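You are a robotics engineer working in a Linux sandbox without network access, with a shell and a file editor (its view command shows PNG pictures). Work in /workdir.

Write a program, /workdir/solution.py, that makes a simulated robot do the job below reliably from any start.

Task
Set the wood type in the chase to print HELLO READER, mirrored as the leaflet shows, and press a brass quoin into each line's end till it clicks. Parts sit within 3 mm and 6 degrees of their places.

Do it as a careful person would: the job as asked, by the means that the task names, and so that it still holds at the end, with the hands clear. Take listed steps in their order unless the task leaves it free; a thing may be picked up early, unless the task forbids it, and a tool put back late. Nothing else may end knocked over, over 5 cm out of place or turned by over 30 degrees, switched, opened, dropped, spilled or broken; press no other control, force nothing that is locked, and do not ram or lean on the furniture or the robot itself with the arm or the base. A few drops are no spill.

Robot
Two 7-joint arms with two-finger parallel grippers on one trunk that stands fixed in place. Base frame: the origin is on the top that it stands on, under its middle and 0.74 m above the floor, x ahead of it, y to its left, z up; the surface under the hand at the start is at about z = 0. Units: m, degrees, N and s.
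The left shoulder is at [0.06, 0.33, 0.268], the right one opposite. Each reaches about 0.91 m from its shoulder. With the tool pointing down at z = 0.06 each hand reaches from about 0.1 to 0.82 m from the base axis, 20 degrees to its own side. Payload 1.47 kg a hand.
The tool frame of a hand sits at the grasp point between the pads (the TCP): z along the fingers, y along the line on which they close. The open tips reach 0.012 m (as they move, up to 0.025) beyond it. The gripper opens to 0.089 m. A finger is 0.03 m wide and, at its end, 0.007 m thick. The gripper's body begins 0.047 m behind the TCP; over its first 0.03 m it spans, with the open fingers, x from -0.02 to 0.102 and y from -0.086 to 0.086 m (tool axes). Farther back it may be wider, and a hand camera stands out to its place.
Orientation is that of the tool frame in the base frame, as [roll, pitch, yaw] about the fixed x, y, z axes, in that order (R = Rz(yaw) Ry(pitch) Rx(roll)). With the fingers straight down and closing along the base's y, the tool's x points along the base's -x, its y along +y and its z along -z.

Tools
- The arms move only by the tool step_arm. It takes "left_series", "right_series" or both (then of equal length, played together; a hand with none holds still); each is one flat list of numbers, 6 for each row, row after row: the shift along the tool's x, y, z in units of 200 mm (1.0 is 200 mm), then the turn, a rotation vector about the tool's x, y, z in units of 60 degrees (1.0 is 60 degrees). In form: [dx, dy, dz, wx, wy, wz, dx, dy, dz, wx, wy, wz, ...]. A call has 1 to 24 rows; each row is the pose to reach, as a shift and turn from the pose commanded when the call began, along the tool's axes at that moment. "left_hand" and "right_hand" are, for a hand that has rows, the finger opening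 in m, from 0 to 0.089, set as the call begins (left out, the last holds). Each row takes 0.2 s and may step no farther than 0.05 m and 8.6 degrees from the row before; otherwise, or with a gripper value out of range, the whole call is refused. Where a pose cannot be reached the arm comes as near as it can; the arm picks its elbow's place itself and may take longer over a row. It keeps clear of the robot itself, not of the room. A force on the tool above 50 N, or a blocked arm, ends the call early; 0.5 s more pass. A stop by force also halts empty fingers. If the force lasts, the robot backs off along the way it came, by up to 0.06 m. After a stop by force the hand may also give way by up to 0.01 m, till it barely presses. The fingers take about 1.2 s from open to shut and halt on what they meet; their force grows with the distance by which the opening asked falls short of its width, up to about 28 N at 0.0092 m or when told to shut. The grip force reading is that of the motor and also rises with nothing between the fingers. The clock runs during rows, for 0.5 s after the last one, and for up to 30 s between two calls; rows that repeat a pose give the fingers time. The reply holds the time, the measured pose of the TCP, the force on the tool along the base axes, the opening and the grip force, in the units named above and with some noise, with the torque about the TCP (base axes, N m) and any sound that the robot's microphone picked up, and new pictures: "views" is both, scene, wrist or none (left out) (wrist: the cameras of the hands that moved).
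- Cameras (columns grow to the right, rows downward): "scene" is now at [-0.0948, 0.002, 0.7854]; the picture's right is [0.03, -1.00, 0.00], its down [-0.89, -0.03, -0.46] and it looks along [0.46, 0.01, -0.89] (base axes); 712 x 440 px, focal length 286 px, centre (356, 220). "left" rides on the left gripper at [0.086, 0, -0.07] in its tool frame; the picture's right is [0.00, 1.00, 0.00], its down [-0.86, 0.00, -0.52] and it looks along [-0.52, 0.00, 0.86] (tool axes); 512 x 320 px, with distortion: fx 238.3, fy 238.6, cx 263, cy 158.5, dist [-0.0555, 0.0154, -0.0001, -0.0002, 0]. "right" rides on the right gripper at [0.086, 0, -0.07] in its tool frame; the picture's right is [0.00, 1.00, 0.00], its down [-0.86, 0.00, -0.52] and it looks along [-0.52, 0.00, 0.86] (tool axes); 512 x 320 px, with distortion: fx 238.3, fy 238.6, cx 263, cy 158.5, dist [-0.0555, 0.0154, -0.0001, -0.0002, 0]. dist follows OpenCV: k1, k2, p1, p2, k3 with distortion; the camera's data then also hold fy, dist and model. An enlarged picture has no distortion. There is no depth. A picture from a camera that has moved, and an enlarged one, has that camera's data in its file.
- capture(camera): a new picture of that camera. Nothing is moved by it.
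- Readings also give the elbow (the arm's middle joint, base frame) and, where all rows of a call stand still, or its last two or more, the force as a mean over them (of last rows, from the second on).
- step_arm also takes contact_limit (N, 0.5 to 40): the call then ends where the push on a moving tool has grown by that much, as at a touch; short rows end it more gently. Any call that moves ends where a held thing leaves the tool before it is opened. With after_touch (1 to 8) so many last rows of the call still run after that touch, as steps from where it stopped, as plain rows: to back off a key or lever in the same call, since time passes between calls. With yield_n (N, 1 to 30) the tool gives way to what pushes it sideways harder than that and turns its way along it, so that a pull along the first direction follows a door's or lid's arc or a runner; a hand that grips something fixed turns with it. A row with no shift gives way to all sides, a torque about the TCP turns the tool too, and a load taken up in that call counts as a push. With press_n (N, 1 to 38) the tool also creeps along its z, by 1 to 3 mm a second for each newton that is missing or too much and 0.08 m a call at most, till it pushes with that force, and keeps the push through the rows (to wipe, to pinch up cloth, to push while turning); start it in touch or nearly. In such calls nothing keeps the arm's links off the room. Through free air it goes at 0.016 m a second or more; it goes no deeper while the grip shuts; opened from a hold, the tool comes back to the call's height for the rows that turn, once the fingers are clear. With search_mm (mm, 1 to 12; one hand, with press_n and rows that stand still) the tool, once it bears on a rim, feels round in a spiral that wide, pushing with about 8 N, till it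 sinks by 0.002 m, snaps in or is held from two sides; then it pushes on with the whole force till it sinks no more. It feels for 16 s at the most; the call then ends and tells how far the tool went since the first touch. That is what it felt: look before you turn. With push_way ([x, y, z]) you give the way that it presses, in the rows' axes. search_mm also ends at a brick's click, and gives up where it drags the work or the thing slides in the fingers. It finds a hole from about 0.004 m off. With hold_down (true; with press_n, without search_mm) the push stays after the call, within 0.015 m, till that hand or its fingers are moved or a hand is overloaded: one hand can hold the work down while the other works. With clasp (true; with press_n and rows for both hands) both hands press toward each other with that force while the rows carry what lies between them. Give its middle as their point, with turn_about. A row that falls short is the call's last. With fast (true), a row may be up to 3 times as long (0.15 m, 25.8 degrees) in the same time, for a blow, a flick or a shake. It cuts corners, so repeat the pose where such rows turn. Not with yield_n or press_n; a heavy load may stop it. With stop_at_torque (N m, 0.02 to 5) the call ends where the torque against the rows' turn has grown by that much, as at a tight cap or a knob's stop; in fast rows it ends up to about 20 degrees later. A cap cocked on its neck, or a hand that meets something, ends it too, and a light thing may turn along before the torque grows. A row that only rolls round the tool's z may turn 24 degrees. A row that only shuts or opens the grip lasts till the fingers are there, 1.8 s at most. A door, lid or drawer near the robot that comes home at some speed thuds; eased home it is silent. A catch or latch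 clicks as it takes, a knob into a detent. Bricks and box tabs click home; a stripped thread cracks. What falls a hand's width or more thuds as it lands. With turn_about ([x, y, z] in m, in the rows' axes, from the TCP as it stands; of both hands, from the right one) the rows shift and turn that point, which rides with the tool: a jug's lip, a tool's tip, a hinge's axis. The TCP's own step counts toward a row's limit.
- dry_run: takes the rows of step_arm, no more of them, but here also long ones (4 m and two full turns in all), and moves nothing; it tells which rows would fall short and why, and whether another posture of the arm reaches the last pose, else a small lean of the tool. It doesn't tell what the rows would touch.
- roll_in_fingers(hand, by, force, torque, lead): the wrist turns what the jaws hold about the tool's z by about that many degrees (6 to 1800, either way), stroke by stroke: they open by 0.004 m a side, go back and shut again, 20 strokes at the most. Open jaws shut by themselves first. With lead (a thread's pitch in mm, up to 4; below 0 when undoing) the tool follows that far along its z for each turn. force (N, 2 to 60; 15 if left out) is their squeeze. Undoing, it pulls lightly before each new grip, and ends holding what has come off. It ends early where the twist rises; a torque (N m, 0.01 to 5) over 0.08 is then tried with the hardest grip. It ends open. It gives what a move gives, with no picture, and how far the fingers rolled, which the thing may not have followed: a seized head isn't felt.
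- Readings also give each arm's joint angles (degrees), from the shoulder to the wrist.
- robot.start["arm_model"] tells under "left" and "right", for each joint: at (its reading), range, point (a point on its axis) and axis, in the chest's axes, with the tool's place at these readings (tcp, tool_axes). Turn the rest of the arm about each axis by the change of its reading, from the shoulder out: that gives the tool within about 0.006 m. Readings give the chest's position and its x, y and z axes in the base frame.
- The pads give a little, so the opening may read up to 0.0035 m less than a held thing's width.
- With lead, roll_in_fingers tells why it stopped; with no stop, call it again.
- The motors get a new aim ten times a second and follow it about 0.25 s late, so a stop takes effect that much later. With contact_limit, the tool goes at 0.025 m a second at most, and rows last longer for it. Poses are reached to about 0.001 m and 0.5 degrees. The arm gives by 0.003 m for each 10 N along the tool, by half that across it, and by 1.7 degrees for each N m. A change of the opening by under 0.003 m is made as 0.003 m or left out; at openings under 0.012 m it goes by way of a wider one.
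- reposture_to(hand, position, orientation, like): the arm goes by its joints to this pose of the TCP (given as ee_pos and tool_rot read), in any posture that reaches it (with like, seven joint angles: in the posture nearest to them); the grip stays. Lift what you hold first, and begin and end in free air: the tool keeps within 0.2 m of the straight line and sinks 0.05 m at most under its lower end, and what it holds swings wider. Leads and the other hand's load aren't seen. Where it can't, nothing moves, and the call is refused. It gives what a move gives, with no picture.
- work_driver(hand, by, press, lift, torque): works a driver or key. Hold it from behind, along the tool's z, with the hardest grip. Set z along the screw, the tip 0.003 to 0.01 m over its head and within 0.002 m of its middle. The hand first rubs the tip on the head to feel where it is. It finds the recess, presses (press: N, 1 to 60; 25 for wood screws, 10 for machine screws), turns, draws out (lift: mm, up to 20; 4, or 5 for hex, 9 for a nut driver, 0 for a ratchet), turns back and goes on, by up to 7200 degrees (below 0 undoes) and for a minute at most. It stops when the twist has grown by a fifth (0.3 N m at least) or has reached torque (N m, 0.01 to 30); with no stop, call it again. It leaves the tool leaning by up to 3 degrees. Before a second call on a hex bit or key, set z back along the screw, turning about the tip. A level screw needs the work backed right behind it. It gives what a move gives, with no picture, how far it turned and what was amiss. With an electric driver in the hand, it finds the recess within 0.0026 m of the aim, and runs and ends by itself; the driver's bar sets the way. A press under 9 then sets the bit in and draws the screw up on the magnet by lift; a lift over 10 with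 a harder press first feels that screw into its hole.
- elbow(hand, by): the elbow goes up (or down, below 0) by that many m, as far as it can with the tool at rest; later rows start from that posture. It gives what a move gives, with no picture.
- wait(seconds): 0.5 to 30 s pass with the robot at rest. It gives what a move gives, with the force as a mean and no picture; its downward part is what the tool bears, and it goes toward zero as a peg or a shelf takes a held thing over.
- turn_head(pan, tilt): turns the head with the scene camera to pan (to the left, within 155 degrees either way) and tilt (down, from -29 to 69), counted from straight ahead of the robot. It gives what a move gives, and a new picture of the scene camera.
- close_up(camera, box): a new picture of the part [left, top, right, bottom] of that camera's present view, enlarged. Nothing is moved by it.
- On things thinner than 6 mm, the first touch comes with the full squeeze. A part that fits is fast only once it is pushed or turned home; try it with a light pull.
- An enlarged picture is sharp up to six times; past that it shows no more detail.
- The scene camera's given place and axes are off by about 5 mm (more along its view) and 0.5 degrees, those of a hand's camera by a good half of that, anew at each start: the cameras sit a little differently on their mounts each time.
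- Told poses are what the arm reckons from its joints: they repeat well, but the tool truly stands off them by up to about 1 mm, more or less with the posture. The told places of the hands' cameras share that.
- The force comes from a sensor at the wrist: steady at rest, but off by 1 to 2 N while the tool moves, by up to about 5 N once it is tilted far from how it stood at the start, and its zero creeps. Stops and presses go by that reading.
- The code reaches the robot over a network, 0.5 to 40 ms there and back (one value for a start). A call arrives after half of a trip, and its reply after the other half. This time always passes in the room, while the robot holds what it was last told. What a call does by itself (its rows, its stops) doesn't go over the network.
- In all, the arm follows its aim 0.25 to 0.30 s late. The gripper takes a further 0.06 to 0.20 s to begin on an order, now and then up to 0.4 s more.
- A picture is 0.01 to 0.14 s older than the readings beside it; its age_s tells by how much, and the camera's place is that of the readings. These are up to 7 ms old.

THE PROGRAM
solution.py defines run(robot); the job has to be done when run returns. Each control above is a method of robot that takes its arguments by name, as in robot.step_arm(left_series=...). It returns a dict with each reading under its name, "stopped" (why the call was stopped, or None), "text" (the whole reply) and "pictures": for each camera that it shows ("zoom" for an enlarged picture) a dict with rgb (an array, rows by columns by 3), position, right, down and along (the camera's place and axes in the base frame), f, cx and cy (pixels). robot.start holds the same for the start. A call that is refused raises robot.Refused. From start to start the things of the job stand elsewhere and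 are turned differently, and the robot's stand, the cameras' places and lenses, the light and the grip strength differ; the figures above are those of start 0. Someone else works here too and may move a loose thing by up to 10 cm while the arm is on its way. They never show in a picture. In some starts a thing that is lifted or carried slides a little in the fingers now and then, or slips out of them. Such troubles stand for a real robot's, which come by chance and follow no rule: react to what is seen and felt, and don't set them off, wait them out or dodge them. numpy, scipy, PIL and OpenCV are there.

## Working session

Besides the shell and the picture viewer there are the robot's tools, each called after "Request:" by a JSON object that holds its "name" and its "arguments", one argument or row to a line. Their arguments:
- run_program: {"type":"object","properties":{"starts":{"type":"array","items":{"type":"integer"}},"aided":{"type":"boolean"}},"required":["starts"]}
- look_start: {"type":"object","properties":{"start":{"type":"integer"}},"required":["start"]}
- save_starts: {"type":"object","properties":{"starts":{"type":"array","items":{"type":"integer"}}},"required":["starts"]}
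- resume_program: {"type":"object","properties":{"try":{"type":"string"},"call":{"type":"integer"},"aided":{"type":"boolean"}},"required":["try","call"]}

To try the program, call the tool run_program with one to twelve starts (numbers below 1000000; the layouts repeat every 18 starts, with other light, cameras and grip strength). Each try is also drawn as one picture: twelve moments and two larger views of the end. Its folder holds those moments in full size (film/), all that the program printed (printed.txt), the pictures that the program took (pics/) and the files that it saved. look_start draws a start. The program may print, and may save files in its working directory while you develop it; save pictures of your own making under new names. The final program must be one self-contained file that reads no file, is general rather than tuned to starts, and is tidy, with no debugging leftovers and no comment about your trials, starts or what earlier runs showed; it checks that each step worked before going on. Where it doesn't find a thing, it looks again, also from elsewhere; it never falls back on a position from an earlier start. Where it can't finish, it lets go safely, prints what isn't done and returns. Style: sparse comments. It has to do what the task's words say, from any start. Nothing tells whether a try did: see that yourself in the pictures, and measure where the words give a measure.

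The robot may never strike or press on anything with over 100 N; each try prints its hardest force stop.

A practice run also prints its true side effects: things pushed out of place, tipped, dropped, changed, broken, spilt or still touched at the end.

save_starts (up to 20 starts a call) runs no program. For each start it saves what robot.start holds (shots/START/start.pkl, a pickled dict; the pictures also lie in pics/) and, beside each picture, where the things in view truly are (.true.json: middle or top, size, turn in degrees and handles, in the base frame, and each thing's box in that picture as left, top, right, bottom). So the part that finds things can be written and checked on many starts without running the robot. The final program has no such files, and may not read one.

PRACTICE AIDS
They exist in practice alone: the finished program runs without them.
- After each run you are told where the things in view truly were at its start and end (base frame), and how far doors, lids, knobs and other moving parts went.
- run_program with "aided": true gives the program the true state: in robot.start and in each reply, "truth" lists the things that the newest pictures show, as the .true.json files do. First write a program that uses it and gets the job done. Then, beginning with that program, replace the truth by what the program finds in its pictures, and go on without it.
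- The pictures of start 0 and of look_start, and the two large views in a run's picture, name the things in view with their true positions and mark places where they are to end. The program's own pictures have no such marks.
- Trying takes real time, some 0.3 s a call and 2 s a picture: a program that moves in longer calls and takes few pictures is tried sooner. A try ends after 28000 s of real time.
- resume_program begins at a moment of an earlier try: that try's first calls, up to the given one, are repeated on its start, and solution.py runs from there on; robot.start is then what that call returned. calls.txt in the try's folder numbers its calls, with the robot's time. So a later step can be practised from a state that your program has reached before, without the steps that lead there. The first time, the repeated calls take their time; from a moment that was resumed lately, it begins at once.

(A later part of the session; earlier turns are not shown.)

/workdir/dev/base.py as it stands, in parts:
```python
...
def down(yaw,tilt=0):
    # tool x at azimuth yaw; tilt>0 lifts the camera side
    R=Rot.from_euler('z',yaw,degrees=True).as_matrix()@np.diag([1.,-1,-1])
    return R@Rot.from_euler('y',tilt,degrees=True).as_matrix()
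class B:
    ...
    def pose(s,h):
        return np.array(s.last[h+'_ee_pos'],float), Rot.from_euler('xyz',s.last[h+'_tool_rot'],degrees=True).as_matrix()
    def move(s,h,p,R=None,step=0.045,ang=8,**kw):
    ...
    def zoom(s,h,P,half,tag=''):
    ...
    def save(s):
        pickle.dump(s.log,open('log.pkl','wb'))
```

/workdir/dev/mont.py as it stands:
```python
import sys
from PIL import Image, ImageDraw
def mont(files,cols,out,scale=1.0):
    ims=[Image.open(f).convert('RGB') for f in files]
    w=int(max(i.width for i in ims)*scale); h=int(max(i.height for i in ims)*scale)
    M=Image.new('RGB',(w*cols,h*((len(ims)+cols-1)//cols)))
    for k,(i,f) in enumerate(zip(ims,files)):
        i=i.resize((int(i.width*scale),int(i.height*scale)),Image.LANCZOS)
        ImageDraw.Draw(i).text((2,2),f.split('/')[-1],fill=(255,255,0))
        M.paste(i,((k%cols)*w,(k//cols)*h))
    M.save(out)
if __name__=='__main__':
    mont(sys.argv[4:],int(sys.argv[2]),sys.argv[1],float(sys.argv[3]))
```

View /tmp/a.png

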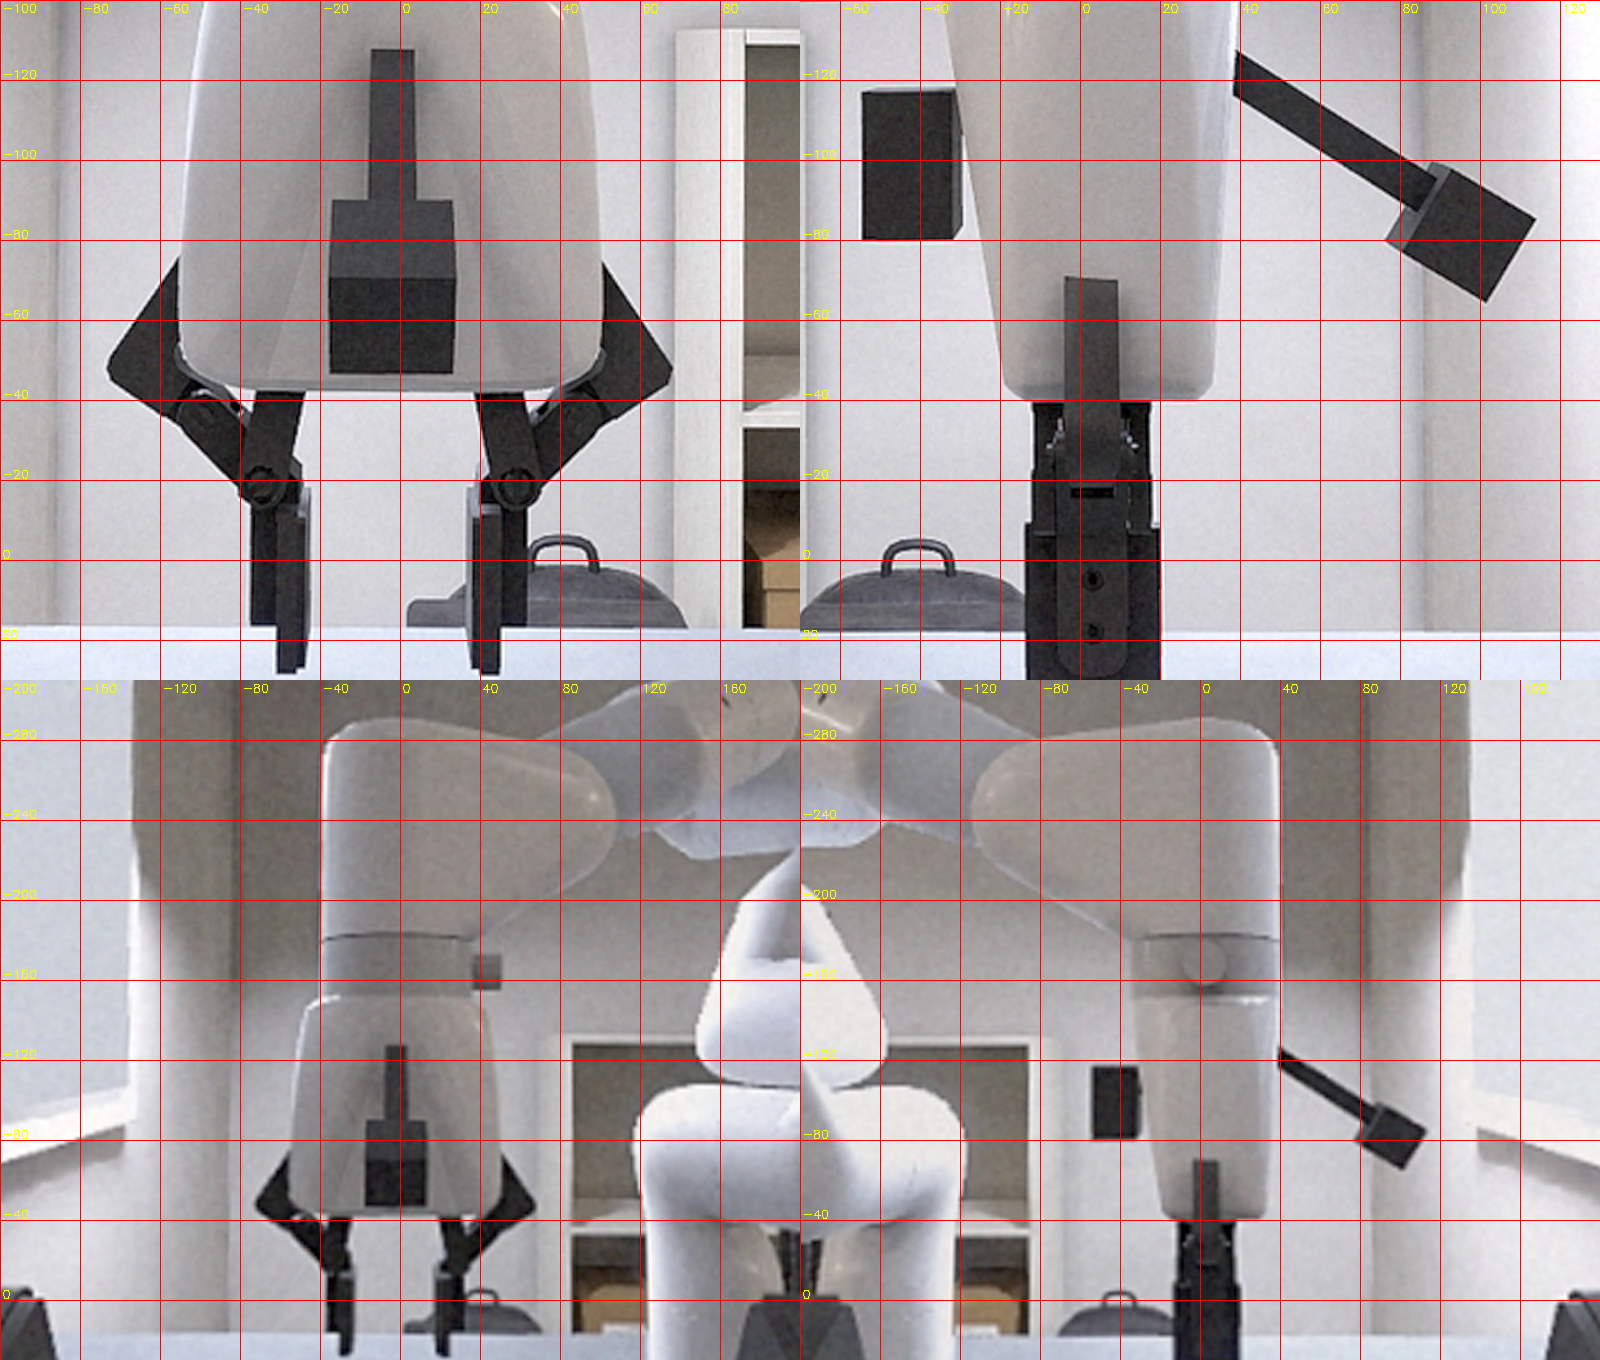

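```bash
cd /workdir; cat dev/base.py > solution.py; cat >> solution.py <<'E'
def rep(b,h,tag,p=None,R=None):
    r=b.last; q,Q=b.pose(h)
    e='' if p is None else 'err %s %s'%(((q-p)*1000).round(1),Rot.from_matrix(Q@R.T).as_rotvec(degrees=True).round(1))
    ex={k:v for k,v in r.items() if not k.startswith(('left_','right_','chest','head','left j','right j')) and k not in('text','truth','pictures','stopped')}
    print(tag,q,e,'F',r[h+'_contact_force'],'op',r[h+'_opening'],r[h+'_gripper_force'],ex)
def run(robot):
    b=B(robot); T=robot.start['truth']
    b.move('right',[0.25,-0.4,0.3],down(180))
    cx,cy=0.319,0.0202
    u=0.0635
    h='left'
    for name,c,yaw,w in (('h',[0.407,0.181],-142,.026),('e',[0.444,0.013],42,.021),('l',[0.298,0.385],156,.020)):
        # s=+1: tool x along the block's +x (leading side)
        s=1 if name in'h' else (1 if name=='l' else 1)
        ty=yaw
        if name=='e': ty=yaw; 
        if name=='l': ty=yaw-180; s=-1
        R=down(ty); off=(0.03-w)/2+0.001
        bx=np.array([np.cos(np.radians(yaw)),np.sin(np.radians(yaw)),0])
        g=np.array([c[0],c[1],0.0355])-bx*off
        b.move(h,b.pose(h)[0]*[1,1,0]+[0,0,0.14],hand=0.042)
        b.move(h,g*[1,1,0]+[0,0,0.14],down(-60)); 
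        if name=='e': b.move(h,g*[1,1,0]+[0,0,0.14],down(0))
        b.move(h,g+[0,0,0.04],R); rep(b,h,'hover',g+[0,0,0.04],R)
        b.zoom(h,[c[0],c[1],0.015],0.025,'hover')
        b.move(h,g,R,step=0.015); rep(b,h,'down',g,R)
        b.last=robot.step_arm(left_series=[0]*6,left_hand=0.02); rep(b,h,'grip',g,R)
        b.move(h,g+[0,0,0.05],R); rep(b,h,'lift')
        Rp=down(-90 if s>0 else 90)
        uc=u-w/2
        p=np.array([cx+0.026,cy-(uc-off),0.0355+0.0075])
        pre=p+[0,0.003,0]
        b.move(h,pre+[0,0,0.04],down(0) if name!='h' else Rp)
        b.move(h,pre+[0,0,0.03],Rp); rep(b,h,'above',pre+[0,0,0.03],Rp)
        r=robot.capture(camera=h); b.log.append(dict(tag='full',pic=r['pictures'][h],pose=b.pose(h)))
        b.zoom(h,b.pose(h)[0]+[0,0,-0.022],0.025,'held')
        for i in range(3):
            b.move(h,pre+[0,0,0.013],Rp); rep(b,h,'align',pre+[0,0,0.013],Rp)
        b.move(h,pre-[0,0,0.002],Rp,step=0.003,contact_limit=4); rep(b,h,'in',pre,Rp)
        b.move(h,b.pose(h)[0]+[0,0,0.0012],Rp); rep(b,h,'ease',pre,Rp)
        b.move(h,b.pose(h)[0]+[0,-0.005,0],Rp,step=0.001,contact_limit=3); rep(b,h,'slide',p,Rp)
        b.last=robot.step_arm(left_series=[0]*6,left_hand=0.038); rep(b,h,'open',p,Rp)
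        b.move(h,b.pose(h)[0]+[0,0,0.05],Rp)
        r=b.zoom(h,[cx+.026,cy-uc,0.025],0.035,'set'); print([t for t in r['truth'] if abs(t['centre'][0]-0.345)<.01 and abs(t['centre'][1])<.1])
        u-=w
    b.move(h,[0.25,0.4,0.3],down(-60))
    # quoin
    h='right'; q=np.array([0.302,-0.145,0.008]); yaw=-95
    # foot points along yaw
    b.move(h,[0.3,-0.2,0.15],down(90),hand=0.042); b.move(h,[0.3,-0.2,0.15],down(0))
    R=down(yaw,-20); foot=np.array([np.cos(np.radians(yaw)),np.sin(np.radians(yaw)),0])
    R=down(yaw+180,-20)
    print(R[:,2],foot)
    tip=q*[1,1,0]-foot*0.008+[0,0,0.0015+0.015*np.sin(np.radians(20))]
    g=tip-R[:,2]*0.0245
    b.move(h,g+[0,0,0.04],R); b.zoom(h,q,0.025,'hover')
    b.move(h,g,R,step=0.01,contact_limit=5); rep(b,h,'qdown',g,R)
    b.last=robot.step_arm(right_series=[0]*6,right_hand=0.02); rep(b,h,'grip',g,R)
    b.zoom(h,q,0.025,'held')
    Q=np.array([np.cross(np.cross([0,0,1],foot),-foot)*0+[0,0,1],np.cross(-foot,[0,0,1]),-foot]).T
    p0,R0=b.pose(h); rel=R0.T@(q-p0); relR=R0.T@Q
    b.move(h,g+[0,0,0.05],R)
    R2=down(yaw+180,62); Q2=R2@relR; print(Q2.round(2))
    tgt=np.array([0.28,-0.17,0.0108]); p2=tgt-R2@rel
    b.move(h,p2+[0,0,0.04],R2); rep(b,h,'flip',p2+[0,0,0.04],R2); print(b.last['right_joint angles'])
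    b.zoom(h,tgt+[0,0,0.04],0.025,'held')
    b.move(h,p2-[0,0,0.002],R2,step=0.004,contact_limit=3); rep(b,h,'stand',p2,R2)
    robot.close_up(camera='scene',box=[380,195,480,257])
    b.last=robot.step_arm(right_series=[0]*6,right_hand=0.042); rep(b,h,'open',p2,R2)
    b.move(h,p2+[0,0,0.05],R2); 
    b.move(h,tgt+[0,0,0.07],down(yaw+180)); 
    r=b.zoom(h,tgt,0.025,'stood'); t=[t for t in r['truth'] if 'quoin' in t['name'] and t['centre'][1]<0][0]; print(t)
    R=down(t['yaw']+180 if abs(t['yaw']+95)<40 else t['yaw']); g=np.array(t['centre'])*[1,1,0]+[0,0,0.0355]+R[:,0]*0.008
    b.move(h,g+[0,0,0.03],R); b.move(h,g,R,step=0.01)
    b.last=robot.step_arm(right_series=[0]*6,right_hand=0.0); rep(b,h,'grip',g,R)
    b.move(h,g+[0,0,0.05],R)
    Rp=down(90); p=np.array([cx+0.026,cy+0.0563+0.008,0.043])
    b.move(h,p+[0,0,0.04],Rp); b.zoom(h,p+[0,0,0.02],0.03,'held')
    for i in range(2): b.move(h,p+[0,0,0.013],Rp); rep(b,h,'align',p+[0,0,0.013],Rp)
    b.move(h,p-[0,0,0.002],Rp,step=0.003,contact_limit=4); rep(b,h,'in',p,Rp)
    for f in (8,15,25,35):
        b.last=robot.step_arm(right_series=[0]*6*5,press_n=f); rep(b,h,'press',p,Rp)
    b.last=robot.step_arm(right_series=[0]*6,right_hand=0.038); rep(b,h,'open',p,Rp)
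    b.move(h,b.pose(h)[0]+[0,0,0.05],Rp)
    r=b.zoom(h,p-[0,0,0.02],0.035,'set'); print([t for t in r['truth'] if abs(t['centre'][0]-0.345)<.01 and abs(t['centre'][1])<.1])
    b.save()
E
```

```text
(no output)
```

Request:
{"name": "run_program", "arguments": {
  "starts": [0],
  "aided": true
}}

```text
start 0: the program ran to its end; ended at 121 s after 95 calls; force stops 0; side effects: none; picture: runs/007_start0/film.png
truly, at the start (base frame, m): letter h block middle [0.407, 0.181, 0.012], turned -142.0 degrees; letter e block middle [0.352, -0.245, 0.012], turned 98.0 degrees; letter l block middle [0.298, 0.385, 0.012], turned 156.0 degrees; letter l block middle [0.206, -0.12, 0.012], turned 155.0 degrees; letter o block middle [0.162, 0.282, 0.012], turned -114.0 degrees; letter r block middle [0.355, -0.302, 0.012], turned 122.0 degrees; letter e block middle [0.444, 0.013, 0.012], turned 42.0 degrees; letter a block middle [0.18, -0.042, 0.012], turned -135.0 degrees; letter d block middle [0.178, 0.1, 0.012], turned 46.0 degrees; letter e block middle [0.368, -0.145, 0.012], turned -106.0 degrees; letter r block middle [0.233, 0.12, 0.012], turned 54.0 degrees; brass quoin middle [0.432, 0.068, 0.008], turned -172.0 degrees; brass quoin middle [0.302, -0.145, 0.008], turned -95.0 degrees; teal pen blank middle [0.407, -0.42, 0.087], turned -90.0 degrees; pink pen blank middle [0.407, -0.48, 0.087], turned -90.0 degrees; pen blank holder middle [0.408, -0.45, 0.02], turned -90.0 degrees
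truly, at the end (base frame, m): letter h block middle [0.344, -0.03, 0.02], turned -90.0 degrees; letter e block middle [0.352, -0.245, 0.012], turned 98.0 degrees; letter l block middle [0.344, 0.011, 0.02], turned -90.0 degrees; letter l block middle [0.206, -0.12, 0.012], turned 155.0 degrees; letter o block middle [0.162, 0.282, 0.012], turned -114.0 degrees; letter r block middle [0.355, -0.302, 0.012], turned 122.0 degrees; letter e block middle [0.461, -0.065, 0.012], turned 38.0 degrees; letter a block middle [0.18, -0.042, 0.012], turned -135.0 degrees; letter d block middle [0.178, 0.1, 0.012], turned 46.0 degrees; letter e block middle [0.368, -0.145, 0.012], turned -106.0 degrees; letter r block middle [0.233, 0.12, 0.012], turned 54.0 degrees; brass quoin middle [0.432, 0.068, 0.008], turned -172.0 degrees; brass quoin middle [0.344, 0.077, 0.019], turned -90.0 degrees; letter b block middle [0.253, 0.185, 0.012], turned -90.0 degrees; letter p block middle [0.387, 0.245, 0.012], turned -89.0 degrees; type leaflet middle [0.588, -0.02, 0.133], turned -92.0 degrees
): the force on the tool changed by as much as was asked; the commanded pose now lies on the row's line, as far along as the tool got
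stand [ 0.2777 -0.1885  0.0301] err [0.  0.2 0.3] [ 0.3 -0.2 -0.1] F [0.8, -2.0, 0.9] op 0.03 26.2 {'time_s': 95.7, 'stopped in row 11 (right hand)': "the force on the tool changed by as much as was asked; the commanded pose now lies on the row's line, as far along as the tool got"}
open [ 0.2776 -0.1885  0.0301] err [-0.1  0.2  0.3] [ 0.3 -0.2 -0.1] F [0.2, -1.7, 0.1] op 0.0421 0.0 {'time_s': 96.9}
{'name': 'brass quoin', 'centre': [0.279, -0.171, 0.01], 'size': [0.016, 0.03, 0.02], 'yaw': -95.0, 'tilt': 0, 'foot_top_z': [0.0, 0.02]}
grip [ 0.2792 -0.1628  0.0353] err [-0.5  0.2 -0.2] [ 0.2  0.4 -0.2] F [0.0, 0.3, 0.2] op 0.03 27.8 {'time_s': 104.3}
align [0.3457 0.0845 0.0561] err [0.7 0.  0.1] [0.3 0.3 0.1] F [0.2, -0.1, -0.5] op 0.03 27.6 {'time_s': 109.3}
align [0.3447 0.0856 0.0559] err [-0.3  1.1 -0.1] [-0.2  0.2  0.1] F [0.2, 0.1, -0.6] op 0.03 28.0 {'time_s': 110.1}
stopped stopped in row 5 (right hand): the force on the tool changed by as much as was asked; the commanded pose now lies on the row's line, as far along as the tool got
in [0.3443 0.0844 0.0446] err [-0.7 -0.1  1.6] [-0.2 -0.2  0. ] F [-0.3, 0.3, 0.2] op 0.03 28.1 {'time_s': 111.9, 'stopped in row 5 (right hand)': "the force on the tool changed by as much as was asked; the commanded pose now lies on the row's line, as far along as the tool got"}
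press [0.3445 0.0849 0.0445] err [-0.5  0.4  1.5] [-0.3 -0.   0. ] F [-3.7, -2.0, 7.1] op 0.03 27.4 {'time_s': 113.4}
press [0.3442 0.0851 0.0442] err [-0.8  0.6  1.2] [-0.3  0.  -0.1] F [-5.6, -3.5, 13.5] op 0.03 27.3 {'time_s': 115.0}
press [0.3443 0.0852 0.044 ] err [-0.7  0.7  1. ] [-0.4  0.1 -0. ] F [-9.2, -8.2, 24.6] op 0.03 27.8 {'time_s': 116.6}
press [0.3447 0.0855 0.043 ] err [-0.3  1.   0. ] [-0.1  0.  -0.1] F [-11.1, -12.6, 34.9] op 0.03 28.0 {'time_s': 118.2}
open [0.3446 0.0853 0.0432] err [-0.4  0.8  0.2] [-0.1  0.  -0.1] F [0.2, -0.3, -0.1] op 0.0381 0.0 {'time_s': 120.3}
[{'name': 'letter h block', 'centre': [0.344, -0.03, 0.02], 'size': [0.026, 0.03, 0.023], 'yaw': -90.0, 'tilt': 0, 'foot_top_z': [0.008, 0.031]}, {'name': 'letter l block', 'centre': [0.344, 0.011, 0.02], 'size': [0.02, 0.03, 0.023], 'yaw': -90.0, 'tilt': 0, 'foot_top_z': [0.008, 0.031]}, {'name': 'brass quoin', 'centre': [0.344, 0.077, 0.019], 'size': [0.016, 0.03, 0.02], 'yaw': -90.0, 'tilt': 0, 'foot_top_z': [0.009, 0.029]}]
```

```bash
cd /workdir; grep -v '^stopped' runs/007_start0/printed.txt | sed "s/'stopped in row.*/STOP/" | head -52 | cut -c1-200; python3 dev/mont.py /tmp/a.png 5 0.75 $(ls runs/007_start0/pics/*.png | tail -n +4)
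```

```text
hover [0.4094 0.1825 0.0755] err [ 0.  -0.3  0. ] [-0.1  0.1 -0.1] F [0.1, -0.2, 0.6] op 0.0424 0.1 {'time_s': 9.5}
down [0.4099 0.1827 0.036 ] err [ 0.5 -0.1  0.5] [ 0.  -0.2 -0.1] F [0.3, 0.2, 0.5] op 0.0424 0.0 {'time_s': 10.7}
grip [0.41   0.1828 0.0358] err [ 0.6 -0.   0.3] [ 0.1 -0.3 -0.1] F [0.2, 0.1, 0.9] op 0.03 24.3 {'time_s': 12.1}
lift [0.409  0.1837 0.0854]  F [-0.1, 0.0, -0.1] op 0.03 24.0 {'time_s': 13.0}
above [ 0.3447 -0.0242  0.0734] err [-0.3  0.1  0.4] [ 0.2 -0.2 -0. ] F [-0.8, 0.4, 0.0] op 0.03 24.3 {'time_s': 15.8}
align [ 0.3454 -0.0245  0.0561] err [ 0.4 -0.2  0.1] [0.1 0.2 0. ] F [0.0, -0.3, 0.3] op 0.03 23.7 {'time_s': 16.6}
align [ 0.345  -0.0247  0.056 ] err [-0.  -0.4  0. ] [ 0.1 -0.4 -0. ] F [0.1, -0.4, 0.3] op 0.03 24.2 {'time_s': 17.4}
align [ 0.3451 -0.0244  0.0559] err [ 0.1 -0.1 -0.1] [0.1 0.2 0. ] F [0.1, -0.3, 0.0] op 0.03 24.4 {'time_s': 18.2}
in [ 0.3445 -0.0237  0.0439] err [-0.5  0.6  0.9] [-0.4  0.1 -0. ] F [-0.3, -0.1, 0.9] op 0.03 23.9 {'time_s': 19.9, STOP
ease [ 0.3451 -0.0237  0.0448] err [0.1 0.6 1.8] [0.2 0.2 0. ] F [0.0, -0.4, 0.1] op 0.03 23.7 {'time_s': 20.7}
slide [ 0.3448 -0.0263  0.0443] err [-0.2  1.   1.3] [0.3 0.  0.1] F [0.4, 0.5, 0.5] op 0.03 24.4 {'time_s': 22.4, STOP
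open [ 0.3449 -0.0263  0.0453] err [-0.1  1.   2.3] [-0.2 -0.   0.1] F [0.2, 0.1, 0.2] op 0.0381 0.0 {'time_s': 23.6}
[{'name': 'letter h block', 'centre': [0.344, -0.03, 0.02], 'size': [0.026, 0.03, 0.023], 'yaw': -90.0, 'tilt': 0, 'foot_top_z': [0.008, 0.031]}]
hover [0.4406 0.0088 0.0758] err [ 0.7 -0.5  0.3] [ 0.   0.1 -0.1] F [-0.1, -0.4, 0.6] op 0.0421 0.1 {'time_s': 30.8}
down [0.4395 0.0096 0.0351] err [-0.4  0.3 -0.4] [ 0.   0.1 -0.3] F [0.0, -0.1, 0.7] op 0.0421 0.1 {'time_s': 32.0}
grip [0.4394 0.0096 0.0351] err [-0.5  0.3 -0.4] [ 0.1 -0.1 -0.3] F [-0.2, -0.2, 0.3] op 0.02 0.1 {'time_s': 33.2}
lift [0.44   0.0096 0.0859]  F [-0.1, 0.3, -0.1] op 0.02 0.1 {'time_s': 34.2}
above [0.3446 0.0016 0.0727] err [-0.4 -0.1 -0.3] [ 0.   0.1 -0.2] F [-0.1, 0.2, 0.2] op 0.02 0.1 {'time_s': 38.9}
align [0.345  0.0023 0.0562] err [-0.   0.6  0.2] [0.1 0.2 0. ] F [0.3, -0.1, 0.6] op 0.02 0.0 {'time_s': 39.8}
align [0.3447 0.0015 0.0561] err [-0.3 -0.2  0.1] [0.1 0.1 0. ] F [0.2, 0.2, 0.6] op 0.02 0.0 {'time_s': 40.5}
align [0.3459 0.0015 0.0561] err [ 0.9 -0.2  0.1] [0.1 0.1 0. ] F [0.1, 0.2, 0.4] op 0.02 0.1 {'time_s': 41.3}
in [0.3447 0.0018 0.0426] err [-0.3  0.1 -0.4] [ 0.1 -0.4 -0. ] F [-0.7, 0.2, 1.0] op 0.0197 0.1 {'time_s': 43.3, STOP
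ease [0.3448 0.002  0.0436] err [-0.2  0.3  0.6] [-0.5  0.1  0.1] F [0.2, 0.1, 0.4] op 0.02 0.1 {'time_s': 44.1}
slide [ 0.3452 -0.0017  0.0435] err [ 0.2 -0.4  0.5] [0.2 0.2 0.1] F [-0.3, 2.8, 1.0] op 0.02 0.1 {'time_s': 45.6}
open [ 0.3449 -0.0036  0.0437] err [-0.1 -2.3  0.7] [0.2 0.2 0. ] F [0.4, 0.3, 0.2] op 0.0381 0.0 {'time_s': 46.8}
[{'name': 'letter h block', 'centre': [0.344, -0.03, 0.02], 'size': [0.026, 0.03, 0.023], 'yaw': -90.0, 'tilt': 0, 'foot_top_z': [0.008, 0.031]}]
hover [0.3042 0.3832 0.0748] err [ 0.7  0.6 -0.7] [0.1 0.2 0.3] F [0.2, -0.3, 0.1] op 0.0421 0.0 {'time_s': 52.9}
down [0.3039 0.3823 0.0358] err [ 0.4 -0.3  0.3] [ 0.1 -0.3 -0.4] F [0.4, 0.0, 0.2] op 0.0421 0.1 {'time_s': 54.1}
grip [0.3038 0.3823 0.0358] err [ 0.3 -0.3  0.3] [ 0.1 -0.3 -0.4] F [0.6, 0.2, 0.1] op 0.03 24.7 {'time_s': 55.4}
lift [0.3036 0.3818 0.0855]  F [0.3, 0.1, -0.4] op 0.03 25.2 {'time_s': 56.4}
above [0.3446 0.0228 0.0723] err [-0.4  0.1 -0.7] [ 0.3 -0.1 -0.1] F [0.5, 0.0, 0.2] op 0.03 25.2 {'time_s': 62.5}
align [0.3452 0.0212 0.0566] err [ 0.2 -1.5  0.6] [-0.3 -0.2  0.3] F [0.4, 0.3, 0.2] op 0.03 24.8 {'time_s': 64.2}
align [0.3449 0.0232 0.0558] err [-0.1  0.5 -0.2] [ 0.2  0.3 -0.2] F [0.6, 0.2, 0.4] op 0.03 24.7 {'time_s': 64.9}
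align [0.3449 0.0222 0.0559] err [-0.1 -0.5 -0.1] [ 0.2 -0.2 -0.2] F [0.4, 0.0, 0.5] op 0.03 25.7 {'time_s': 65.7}
in [0.3444 0.0224 0.0451] err [-0.6 -0.3  2.1] [-0.3 -0.2  0.3] F [0.2, 0.3, 1.0] op 0.03 25.1 {'time_s': 67.4, STOP
ease [0.3449 0.0224 0.0463] err [-0.1 -0.3  3.3] [ 0.2  0.3 -0.2] F [0.4, 0.1, -0.1] op 0.03 25.3 {'time_s': 68.2}
slide [0.3446 0.018  0.047 ] err [-0.4 -1.7  4. ] [-0.2 -0.2 -0.2] F [-0.3, 0.2, 0.1] op 0.03 24.8 {'time_s': 70.0}
open [0.3447 0.0181 0.046 ] err [-0.3 -1.6  3. ] [-0.2 -0.2  0.3] F [-0.1, 0.1, 0.2] op 0.0381 0.0 {'time_s': 70.9}
[{'name': 'letter h block', 'centre': [0.344, -0.03, 0.02], 'size': [0.026, 0.03, 0.023], 'yaw': -90.0, 'tilt': 0, 'foot_top_z': [0.008, 0.031]}, {'name': 'letter l block', 'centre': [0.344, 0.011, 0.
[-0.02980902 -0.34071865 -0.93969262] [-0.08715574 -0.9961947   0.        ]
qdown [ 0.303  -0.1289  0.0293] err [-0.4 -0.2 -0.4] [ 0.   0.3 -0.2] F [0.3, 0.3, 0.3] op 0.0416 0.0 {'time_s': 87.7}
grip [ 0.3029 -0.1288  0.0293] err [-0.5 -0.1 -0.4] [ 0.   0.3 -0.2] F [0.0, 0.4, 0.3] op 0.03 26.6 {'time_s': 88.8}
[[-0.09  1.    0.01]
 [-0.99 -0.09  0.14]
 [ 0.14  0.    0.99]]
flip [ 0.2781 -0.1884  0.0696] err [ 0.4  0.3 -0.2] [-0.2 -0.2 -0.1] F [0.2, -1.8, -0.5] op 0.03 26.5 {'time_s': 92.6}
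[62.2, -47.6, -94.3, 176.9, 23.3, 26.0, -130.9]
stand [ 0.2777 -0.1885  0.0301] err [0.  0.2 0.3] [ 0.3 -0.2 -0.1] F [0.8, -2.0, 0.9] op 0.03 26.2 {'time_s': 95.7, STOP
open [ 0.2776 -0.1885  0.0301] err [-0.1  0.2  0.3] [ 0.3 -0.2 -0.1] F [0.2, -1.7, 0.1] op 0.0421 0.0 {'time_s': 96.9}
{'name': 'brass quoin', 'centre': [0.279, -0.171, 0.01], 'size': [0.016, 0.03, 0.02], 'yaw': -95.0, 'tilt': 0, 'foot_top_z': [0.0, 0.02]}
grip [ 0.2792 -0.1628  0.0353] err [-0.5  0.2 -0.2] [ 0.2  0.4 -0.2] F [0.0, 0.3, 0.2] op 0.03 27.8 {'time_s': 104.3}
align [0.3457 0.0845 0.0561] err [0.7 0.  0.1] [0.3 0.3 0.1] F [0.2, -0.1, -0.5] op 0.03 27.6 {'time_s': 109.3}
```

View /tmp/a.png

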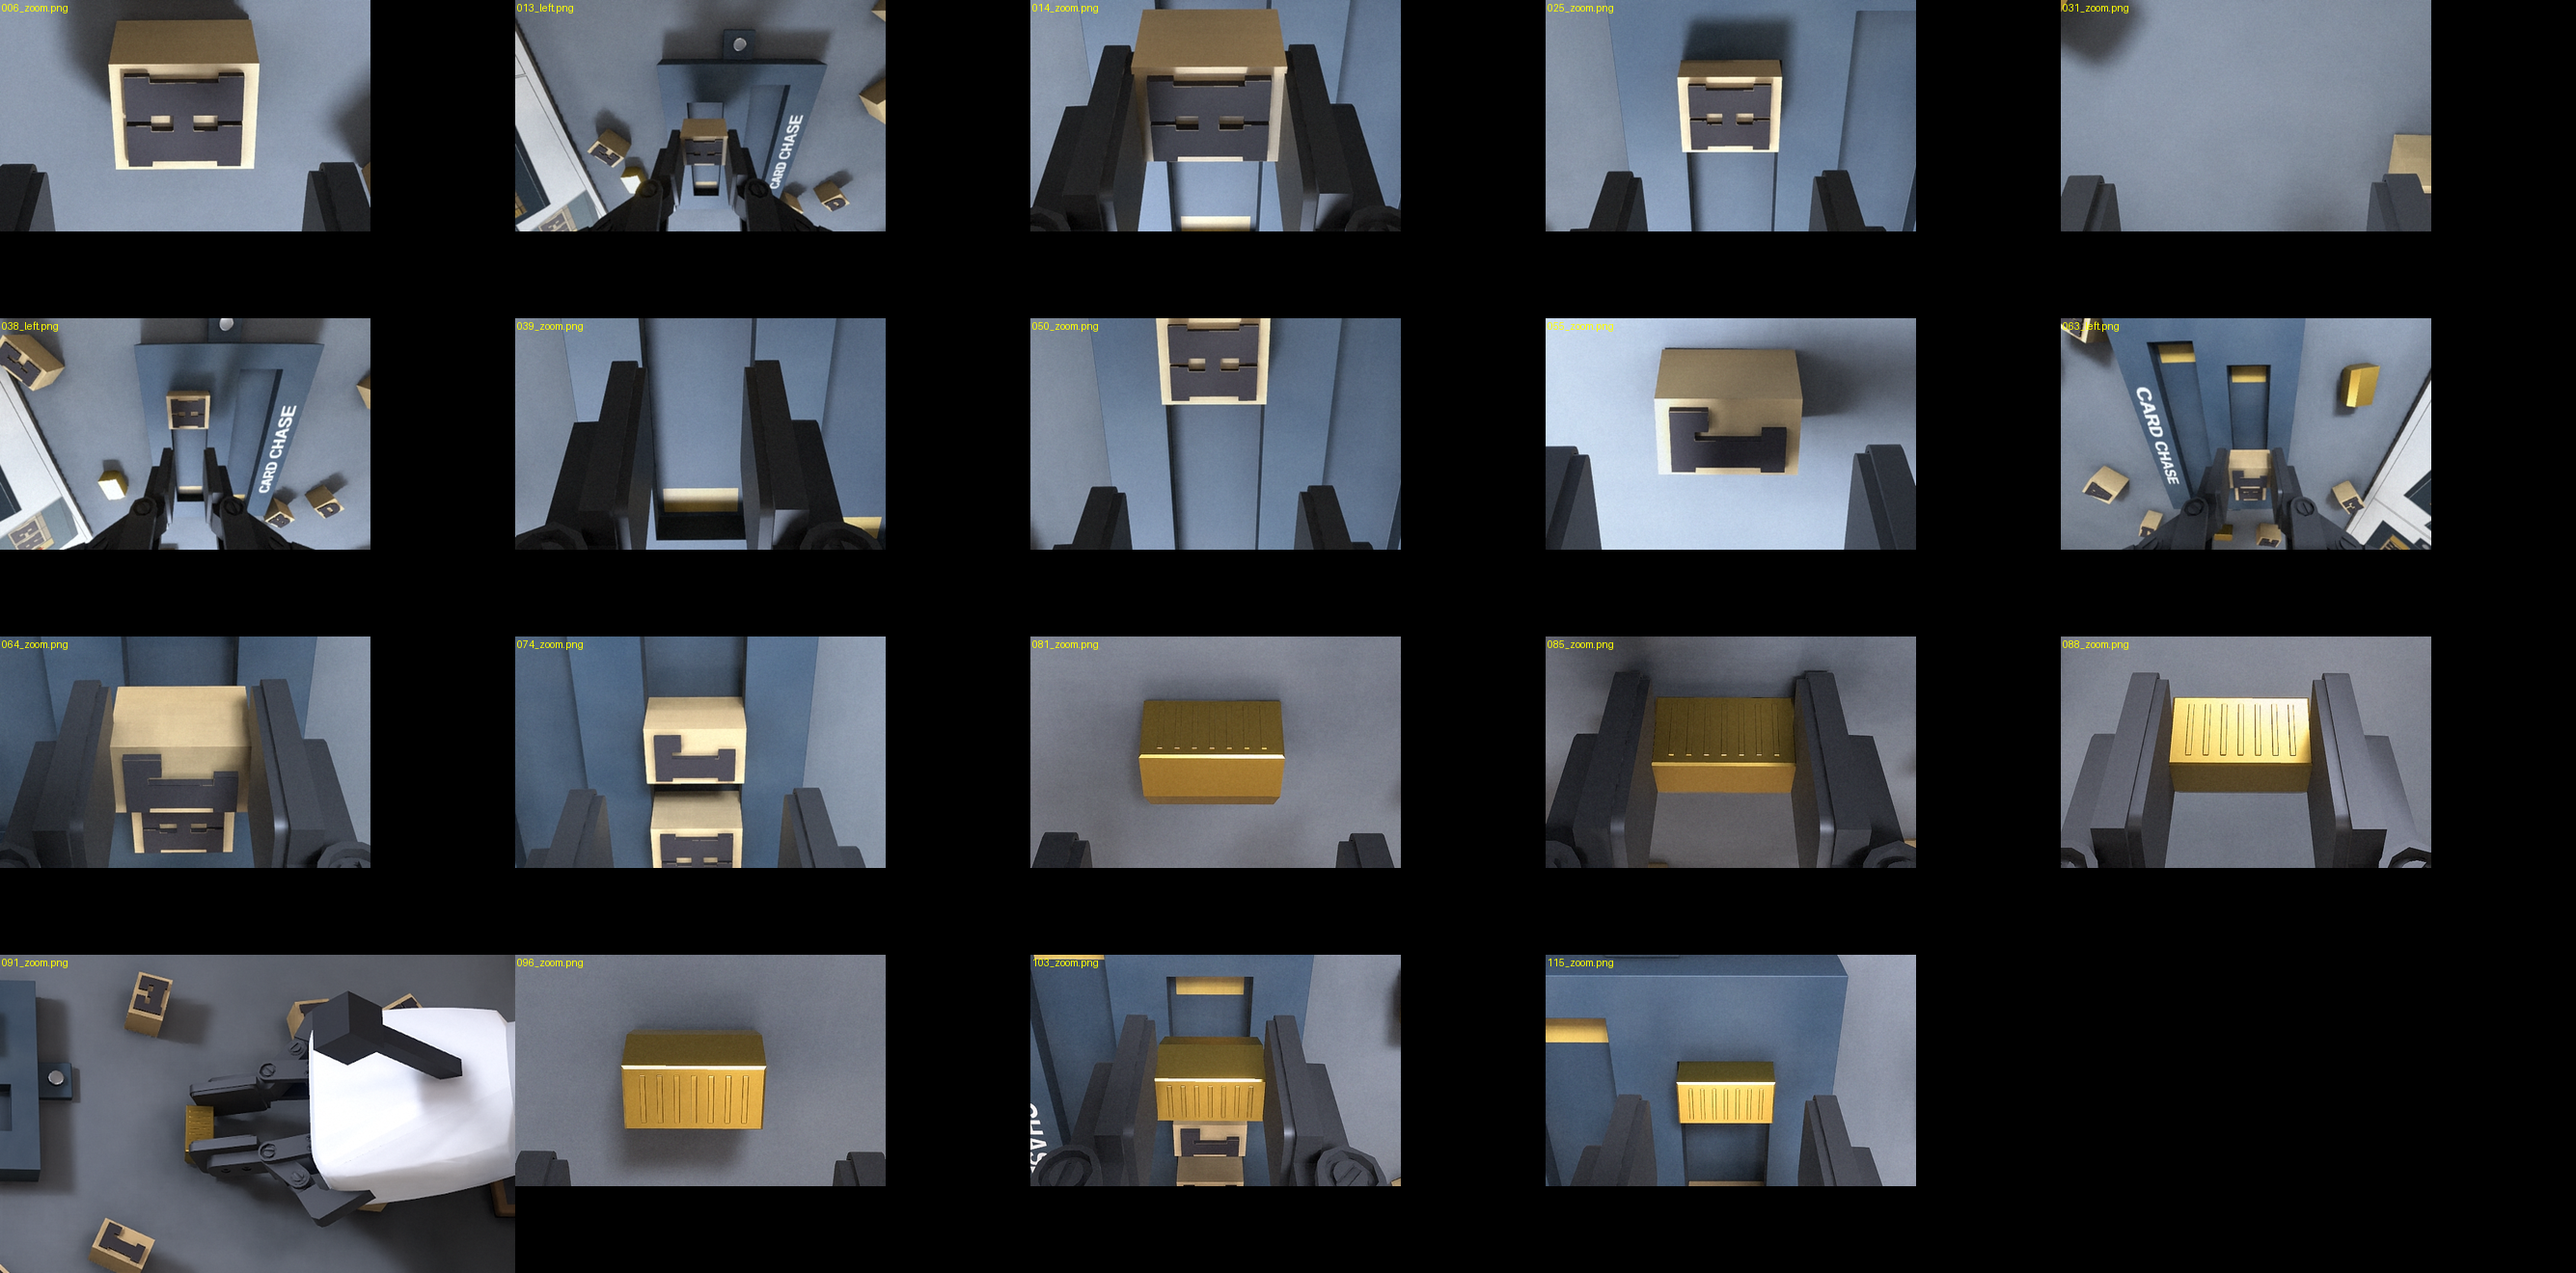

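```bash
cd /workdir; cat > dev/kin.py <<'E'
import numpy as np,pickle
from scipy.spatial.transform import Rotation as Rot
from base import down
st=pickle.load(open('/workdir/shots/0/start.pkl','rb'))
def rodr(a,t):
    K=np.array([[0,-a[2],a[1]],[a[2],0,-a[0]],[-a[1],a[0],0]]); return np.eye(3)+np.sin(t)*K+(1-np.cos(t))*K@K
class Arm:
    def __init__(s,h,st=st):
        m=st['arm_model'][h]; s.at=np.radians(m['at']); s.lim=np.radians(m['range']); o=np.array(st['chest position'])
        s.pt=np.array(m['point'])+o; s.ax=np.array(m['axis']); s.ax/=np.linalg.norm(s.ax,axis=1)[:,None]; s.tcp=np.array(m['tcp'])+o; s.R=np.array(m['tool_axes']).T
    def fk(s,q):
        R=np.eye(3);t=np.zeros(3);P=[];A=[]
        for i in range(7):
            P.append(R@s.pt[i]+t);A.append(R@s.ax[i]); Q=rodr(s.ax[i],q[i]-s.at[i]); t=t+R@(s.pt[i]-Q@s.pt[i]); R=R@Q
        return R@s.tcp+t,R@s.R,np.array(P),np.array(A)
    def follow(s,q,p1,R1,k=0,W=np.ones(7),q0=None):
        q=np.radians(q); p0,R0,_,_=s.fk(q); w=Rot.from_matrix(R0.T@R1).as_rotvec()
        n=int(np.ceil(max(np.linalg.norm(p1-p0)/.045,np.degrees(np.linalg.norm(w))/8)))*2
        for i in list(range(1,n+1))+[n]*5:
            p=p0+(p1-p0)*i/n; R=R0@Rot.from_rotvec(w*i/n).as_matrix()
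            for it in range(2):
                pp,RR,P,A=s.fk(q); J=np.vstack([np.cross(A,pp-P).T,A.T]); e=np.r_[p-pp,Rot.from_matrix(R@RR.T).as_rotvec()]
                Ji=W[:,None]*np.linalg.pinv(J*W); q=q+Ji@e
                if k and it==0: q=q+(np.eye(7)-Ji@J)@(k*(q0-q))
        return np.degrees(q)
E
cat > dev/t1.py <<'E'
from kin import *
np.set_printoptions(precision=1,suppress=True,linewidth=200)
D=[(180,[94.1,-28.2,-61.5,163.8,-41.9,38.6,-109.0]),(135,[91.8,-18.5,-54.6,161.6,-28.0,32.4,-72.1]),(90,[88.0,-11.3,-49.5,157.9,-17.4,30.8,-35.9]),(45,[80.3,-7.7,-43.9,156.0,-10.6,30.3,0.8]),(0,[74.1,-8.9,-41.7,157.3,-12.2,29.8,43.5]),(-45,[62.9,-12.0,-33.8,160.6,-12.9,30.2,85.8]),(-90,[55.0,-16.2,-25.5,165.3,-14.2,29.9,132.8]),(-90,[66.5,7.9,-12.3,130.5,2.6,41.6,142.3]),(0,[63.8,5.0,-7.8,134.2,1.1,40.8,100.3]),(0,[60.8,1.2,-5.6,138.8,0.6,40.1,54.5]),(0,[58.3,-1.1,-5.7,141.7,-0.3,39.3,8.0]),(0,[55.8,0.2,-6.4,140.2,0.2,39.5,-40.8]),(0,[53.2,3.8,-5.0,135.8,0.4,40.6,-87.3]),(0,[50.1,7.4,-1.1,131.0,0.1,41.7,-131.1])]
a=Arm('right')
for (_,q),(_,q1) in zip(D,D[1:]):
    p,R,_,_=a.fk(np.radians(q1)); print(np.array(q1),a.follow(q,p,R)-q1,p*1000)
a=Arm('left'); q=[48.9,-17.3,-11.8,124.0,-3.6,73.1,-141.3]
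for q,q1 in ((q,[37.8,-53.0,-20.5,144.8,-16.1,86.6,-153.9]),(q,[35.8,-52.4,-21.3,151.1,-16.9,79.9,-154.4]),([32.5,-32.7,4.0,151.3,2.5,61.4,-55.4],[33.8,-29.5,6.7,145.7,3.6,63.9,-52.0]),([33.8,-29.5,6.7,145.7,3.6,63.9,-52.0],[15.6,-32.0,22.6,145.3,13.0,65.2,29.9])):
    p,R,_,_=a.fk(np.radians(q1)); print(np.array(q1),a.follow(q,p,R)-q1,p*1000)
for h in('left','right'):
    a=Arm(h); p,R,P,A=a.fk(np.radians([0,0,0,90,0,90,0.])); print(P*1000,A,p*1000,R)
E
cd dev; python3 t1.py
```

```text
[ 91.8 -18.5 -54.6 161.6 -28.   32.4 -72.1] [ 1.2 -0.5 -1.4 -0.1 -1.1  0.3  0.8] [ 280.6 -123.6   57.7]
[ 88.  -11.3 -49.5 157.9 -17.4  30.8 -35.9] [ 0.1 -0.  -0.1 -0.  -0.   0.   0. ] [ 302.8 -116.    58.1]
[ 80.3  -7.7 -43.9 156.  -10.6  30.3   0.8] [ 2.  -0.3 -2.1 -0.  -0.7  0.1  0.5] [ 322.7 -123.5   57.9]
[ 74.1  -8.9 -41.7 157.3 -12.2  29.8  43.5] [-1.7  0.2  1.8  0.   0.7 -0.1 -0.5] [ 331.4 -143.9   58. ]
[ 62.9 -12.  -33.8 160.6 -12.9  30.2  85.8] [ 1.8 -0.3 -2.  -0.  -1.   0.1  0.7] [ 324.  -166.5   58.4]
[ 55.  -16.2 -25.5 165.3 -14.2  29.9 132.8] [-1.1  0.1  1.3  0.   0.8 -0.1 -0.5] [ 302.1 -174.7   57.8]
[ 66.5   7.9 -12.3 130.5   2.6  41.6 142.3] [ 3.2  0.1 -3.3 -0.   0.7  0.  -0.5] [324.9  39.  101.2]
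[ 63.8   5.   -7.8 134.2   1.1  40.8 100.3] [ 1.   0.  -1.  -0.   0.1  0.  -0.1] [303.8  32.  100.4]
[ 60.8   1.2  -5.6 138.8   0.6  40.1  54.5] [ 1.1  0.  -1.1 -0.   0.   0.  -0. ] [295.5  10.2 100.6]
[ 58.3  -1.1  -5.7 141.7  -0.3  39.3   8. ] [ 1.1 -0.  -1.1  0.  -0.   0.   0. ] [303.5 -11.9 100. ]
[ 55.8   0.2  -6.4 140.2   0.2  39.5 -40.8] [ 1.2  0.  -1.2  0.   0.   0.  -0. ] [325.4 -19.9  99.9]
[ 53.2   3.8  -5.  135.8   0.4  40.6 -87.3] [ 1.1  0.  -1.1 -0.   0.1  0.  -0.1] [345.4 -10.9  99.5]
[  50.1    7.4   -1.1  131.     0.1   41.7 -131.1] [ 1.1  0.  -1.1 -0.   0.2  0.  -0.2] [355.8  10.2 100.4]
[  37.8  -53.   -20.5  144.8  -16.1   86.6 -153.9] [-0.6  0.2  0.3  0.   0.3 -0.1 -0.4] [297.9 302.9 290.4]
[  35.8  -52.4  -21.3  151.1  -16.9   79.9 -154.4] [ 0. -0. -0. -0. -0.  0.  0.] [300.8 300.5 251. ]
[ 33.8 -29.5   6.7 145.7   3.6  63.9 -52. ] [ 0.  0. -0.  0. -0. -0.  0.] [299.6 119.9 219.3]
[ 15.6 -32.   22.6 145.3  13.   65.2  29.9] [-0.1 -0.   0.1 -0.   0.   0.  -0. ] [300.4 119.7 220.8]
[[ 60.  330.1 268.2]
 [ 60.  330.1 268.2]
 [ 60.  330.1 561.2]
 [112.5 330.1 561.2]
 [454.9 330.1 638.7]
 [454.9 330.1 638.7]
 [531.  330.1 541.7]] [[ 0.  0. -1.]
 [ 0.  1.  0.]
 [ 0.  0. -1.]
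 [-0.  1. -0.]
 [-1. -0. -0.]
 [-0.  1.  0.]
 [ 0. -0.  1.]] [531.  330.2 391.9] [[ 1.  0. -0.]
 [ 0. -1.  0.]
 [-0. -0. -1.]]
[[  60.  -329.9  268.2]
 [  60.  -329.9  268.2]
 [  60.  -329.9  561.2]
 [ 112.5 -330.   561.2]
 [ 455.  -329.9  638.7]
 [ 455.  -329.9  638.7]
 [ 531.  -329.9  541.7]] [[ 0.  0.  1.]
 [-0.  1.  0.]
 [ 0. -0.  1.]
 [-0.  1.  0.]
 [ 1.  0. -0.]
 [-0.  1.  0.]
 [-0.  0. -1.]] [ 531.  -330.   391.9] [[ 1.  0. -0.]
 [ 0. -1.  0.]
 [-0. -0. -1.]]
```

```bash
cd /workdir; cat dev/base.py > solution.py; cat >> solution.py <<'E'
import re
def dry(b,h,way):
    p0,R0=b.pose(h); rows=[]
    for p,R in way:
        rows+=list(R0.T@(np.array(p)-p0)/0.2)+list(Rot.from_matrix(R0.T@R).as_rotvec(degrees=True)/60)
    return b.r.dry_run(**{h+'_series':[float(x) for x in rows]})['text']
def run(robot):
    b=B(robot)
    b.move('left',[0.3,0.5,0.35],down(-150),hand=0.042)
    b.move('right',[0.3,-0.3,0.28],down(90),hand=0.042)
    b.move('right',[0.25,-0.2,0.25],down(0))
    for p,yaw,tilt in (([0.2,-0.15,0.2],-20,-15),([0.12,-0.15,0.3],-60,-20)):
        b.move('right',p,down(yaw,tilt)); print(b.last['right_ee_pos'])
        r=robot.close_up(camera='right',box=[0,0,512,320]); b.log.append(dict(tag='full',pic=r['pictures']['zoom']))
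    b.move('right',[0.25,-0.1,0.2],down(0))
    b.last=robot.elbow(hand='right',by=0.3); print(b.last['text'])
    for box in ([0,0,712,440],[300,70,460,180]):
        r=robot.close_up(camera='scene',box=box); b.log.append(dict(tag='scene',pic=r['pictures']['zoom']))
    data=[]
    rng=np.random.default_rng(0)
    q0=b.last['right_joint angles']; ql=b.last['left_joint angles']
    for i in range(260):
        if i<130: c=np.zeros(3); a=np.radians(rng.uniform(-100,60)); r0=0.22
        else: c=np.array([0.06,0.33,0]); a=np.radians(rng.uniform(-100,20)); r0=0.22
        d=np.array([np.cos(a),np.sin(a),0]); yaw=rng.uniform(-110,150); tilt=rng.choice([0,0,rng.uniform(-20,45)])
        R=down(yaw,tilt); z=np.array([0,0,rng.choice([0.035,0.035,0.08])])
        way=[(c+d*r0+[0,0,0.15],R),(c+d*r0+z,R),(c+d*0.02+z,R)]
        t=dry(b,'right',way); data.append(dict(q0=q0,ql=ql,way=way,text=t,a=np.degrees(a),yaw=yaw,tilt=tilt))
    pickle.dump(data,open('dry.pkl','wb'))
    b.save()
E
```

```text
(no output)
```

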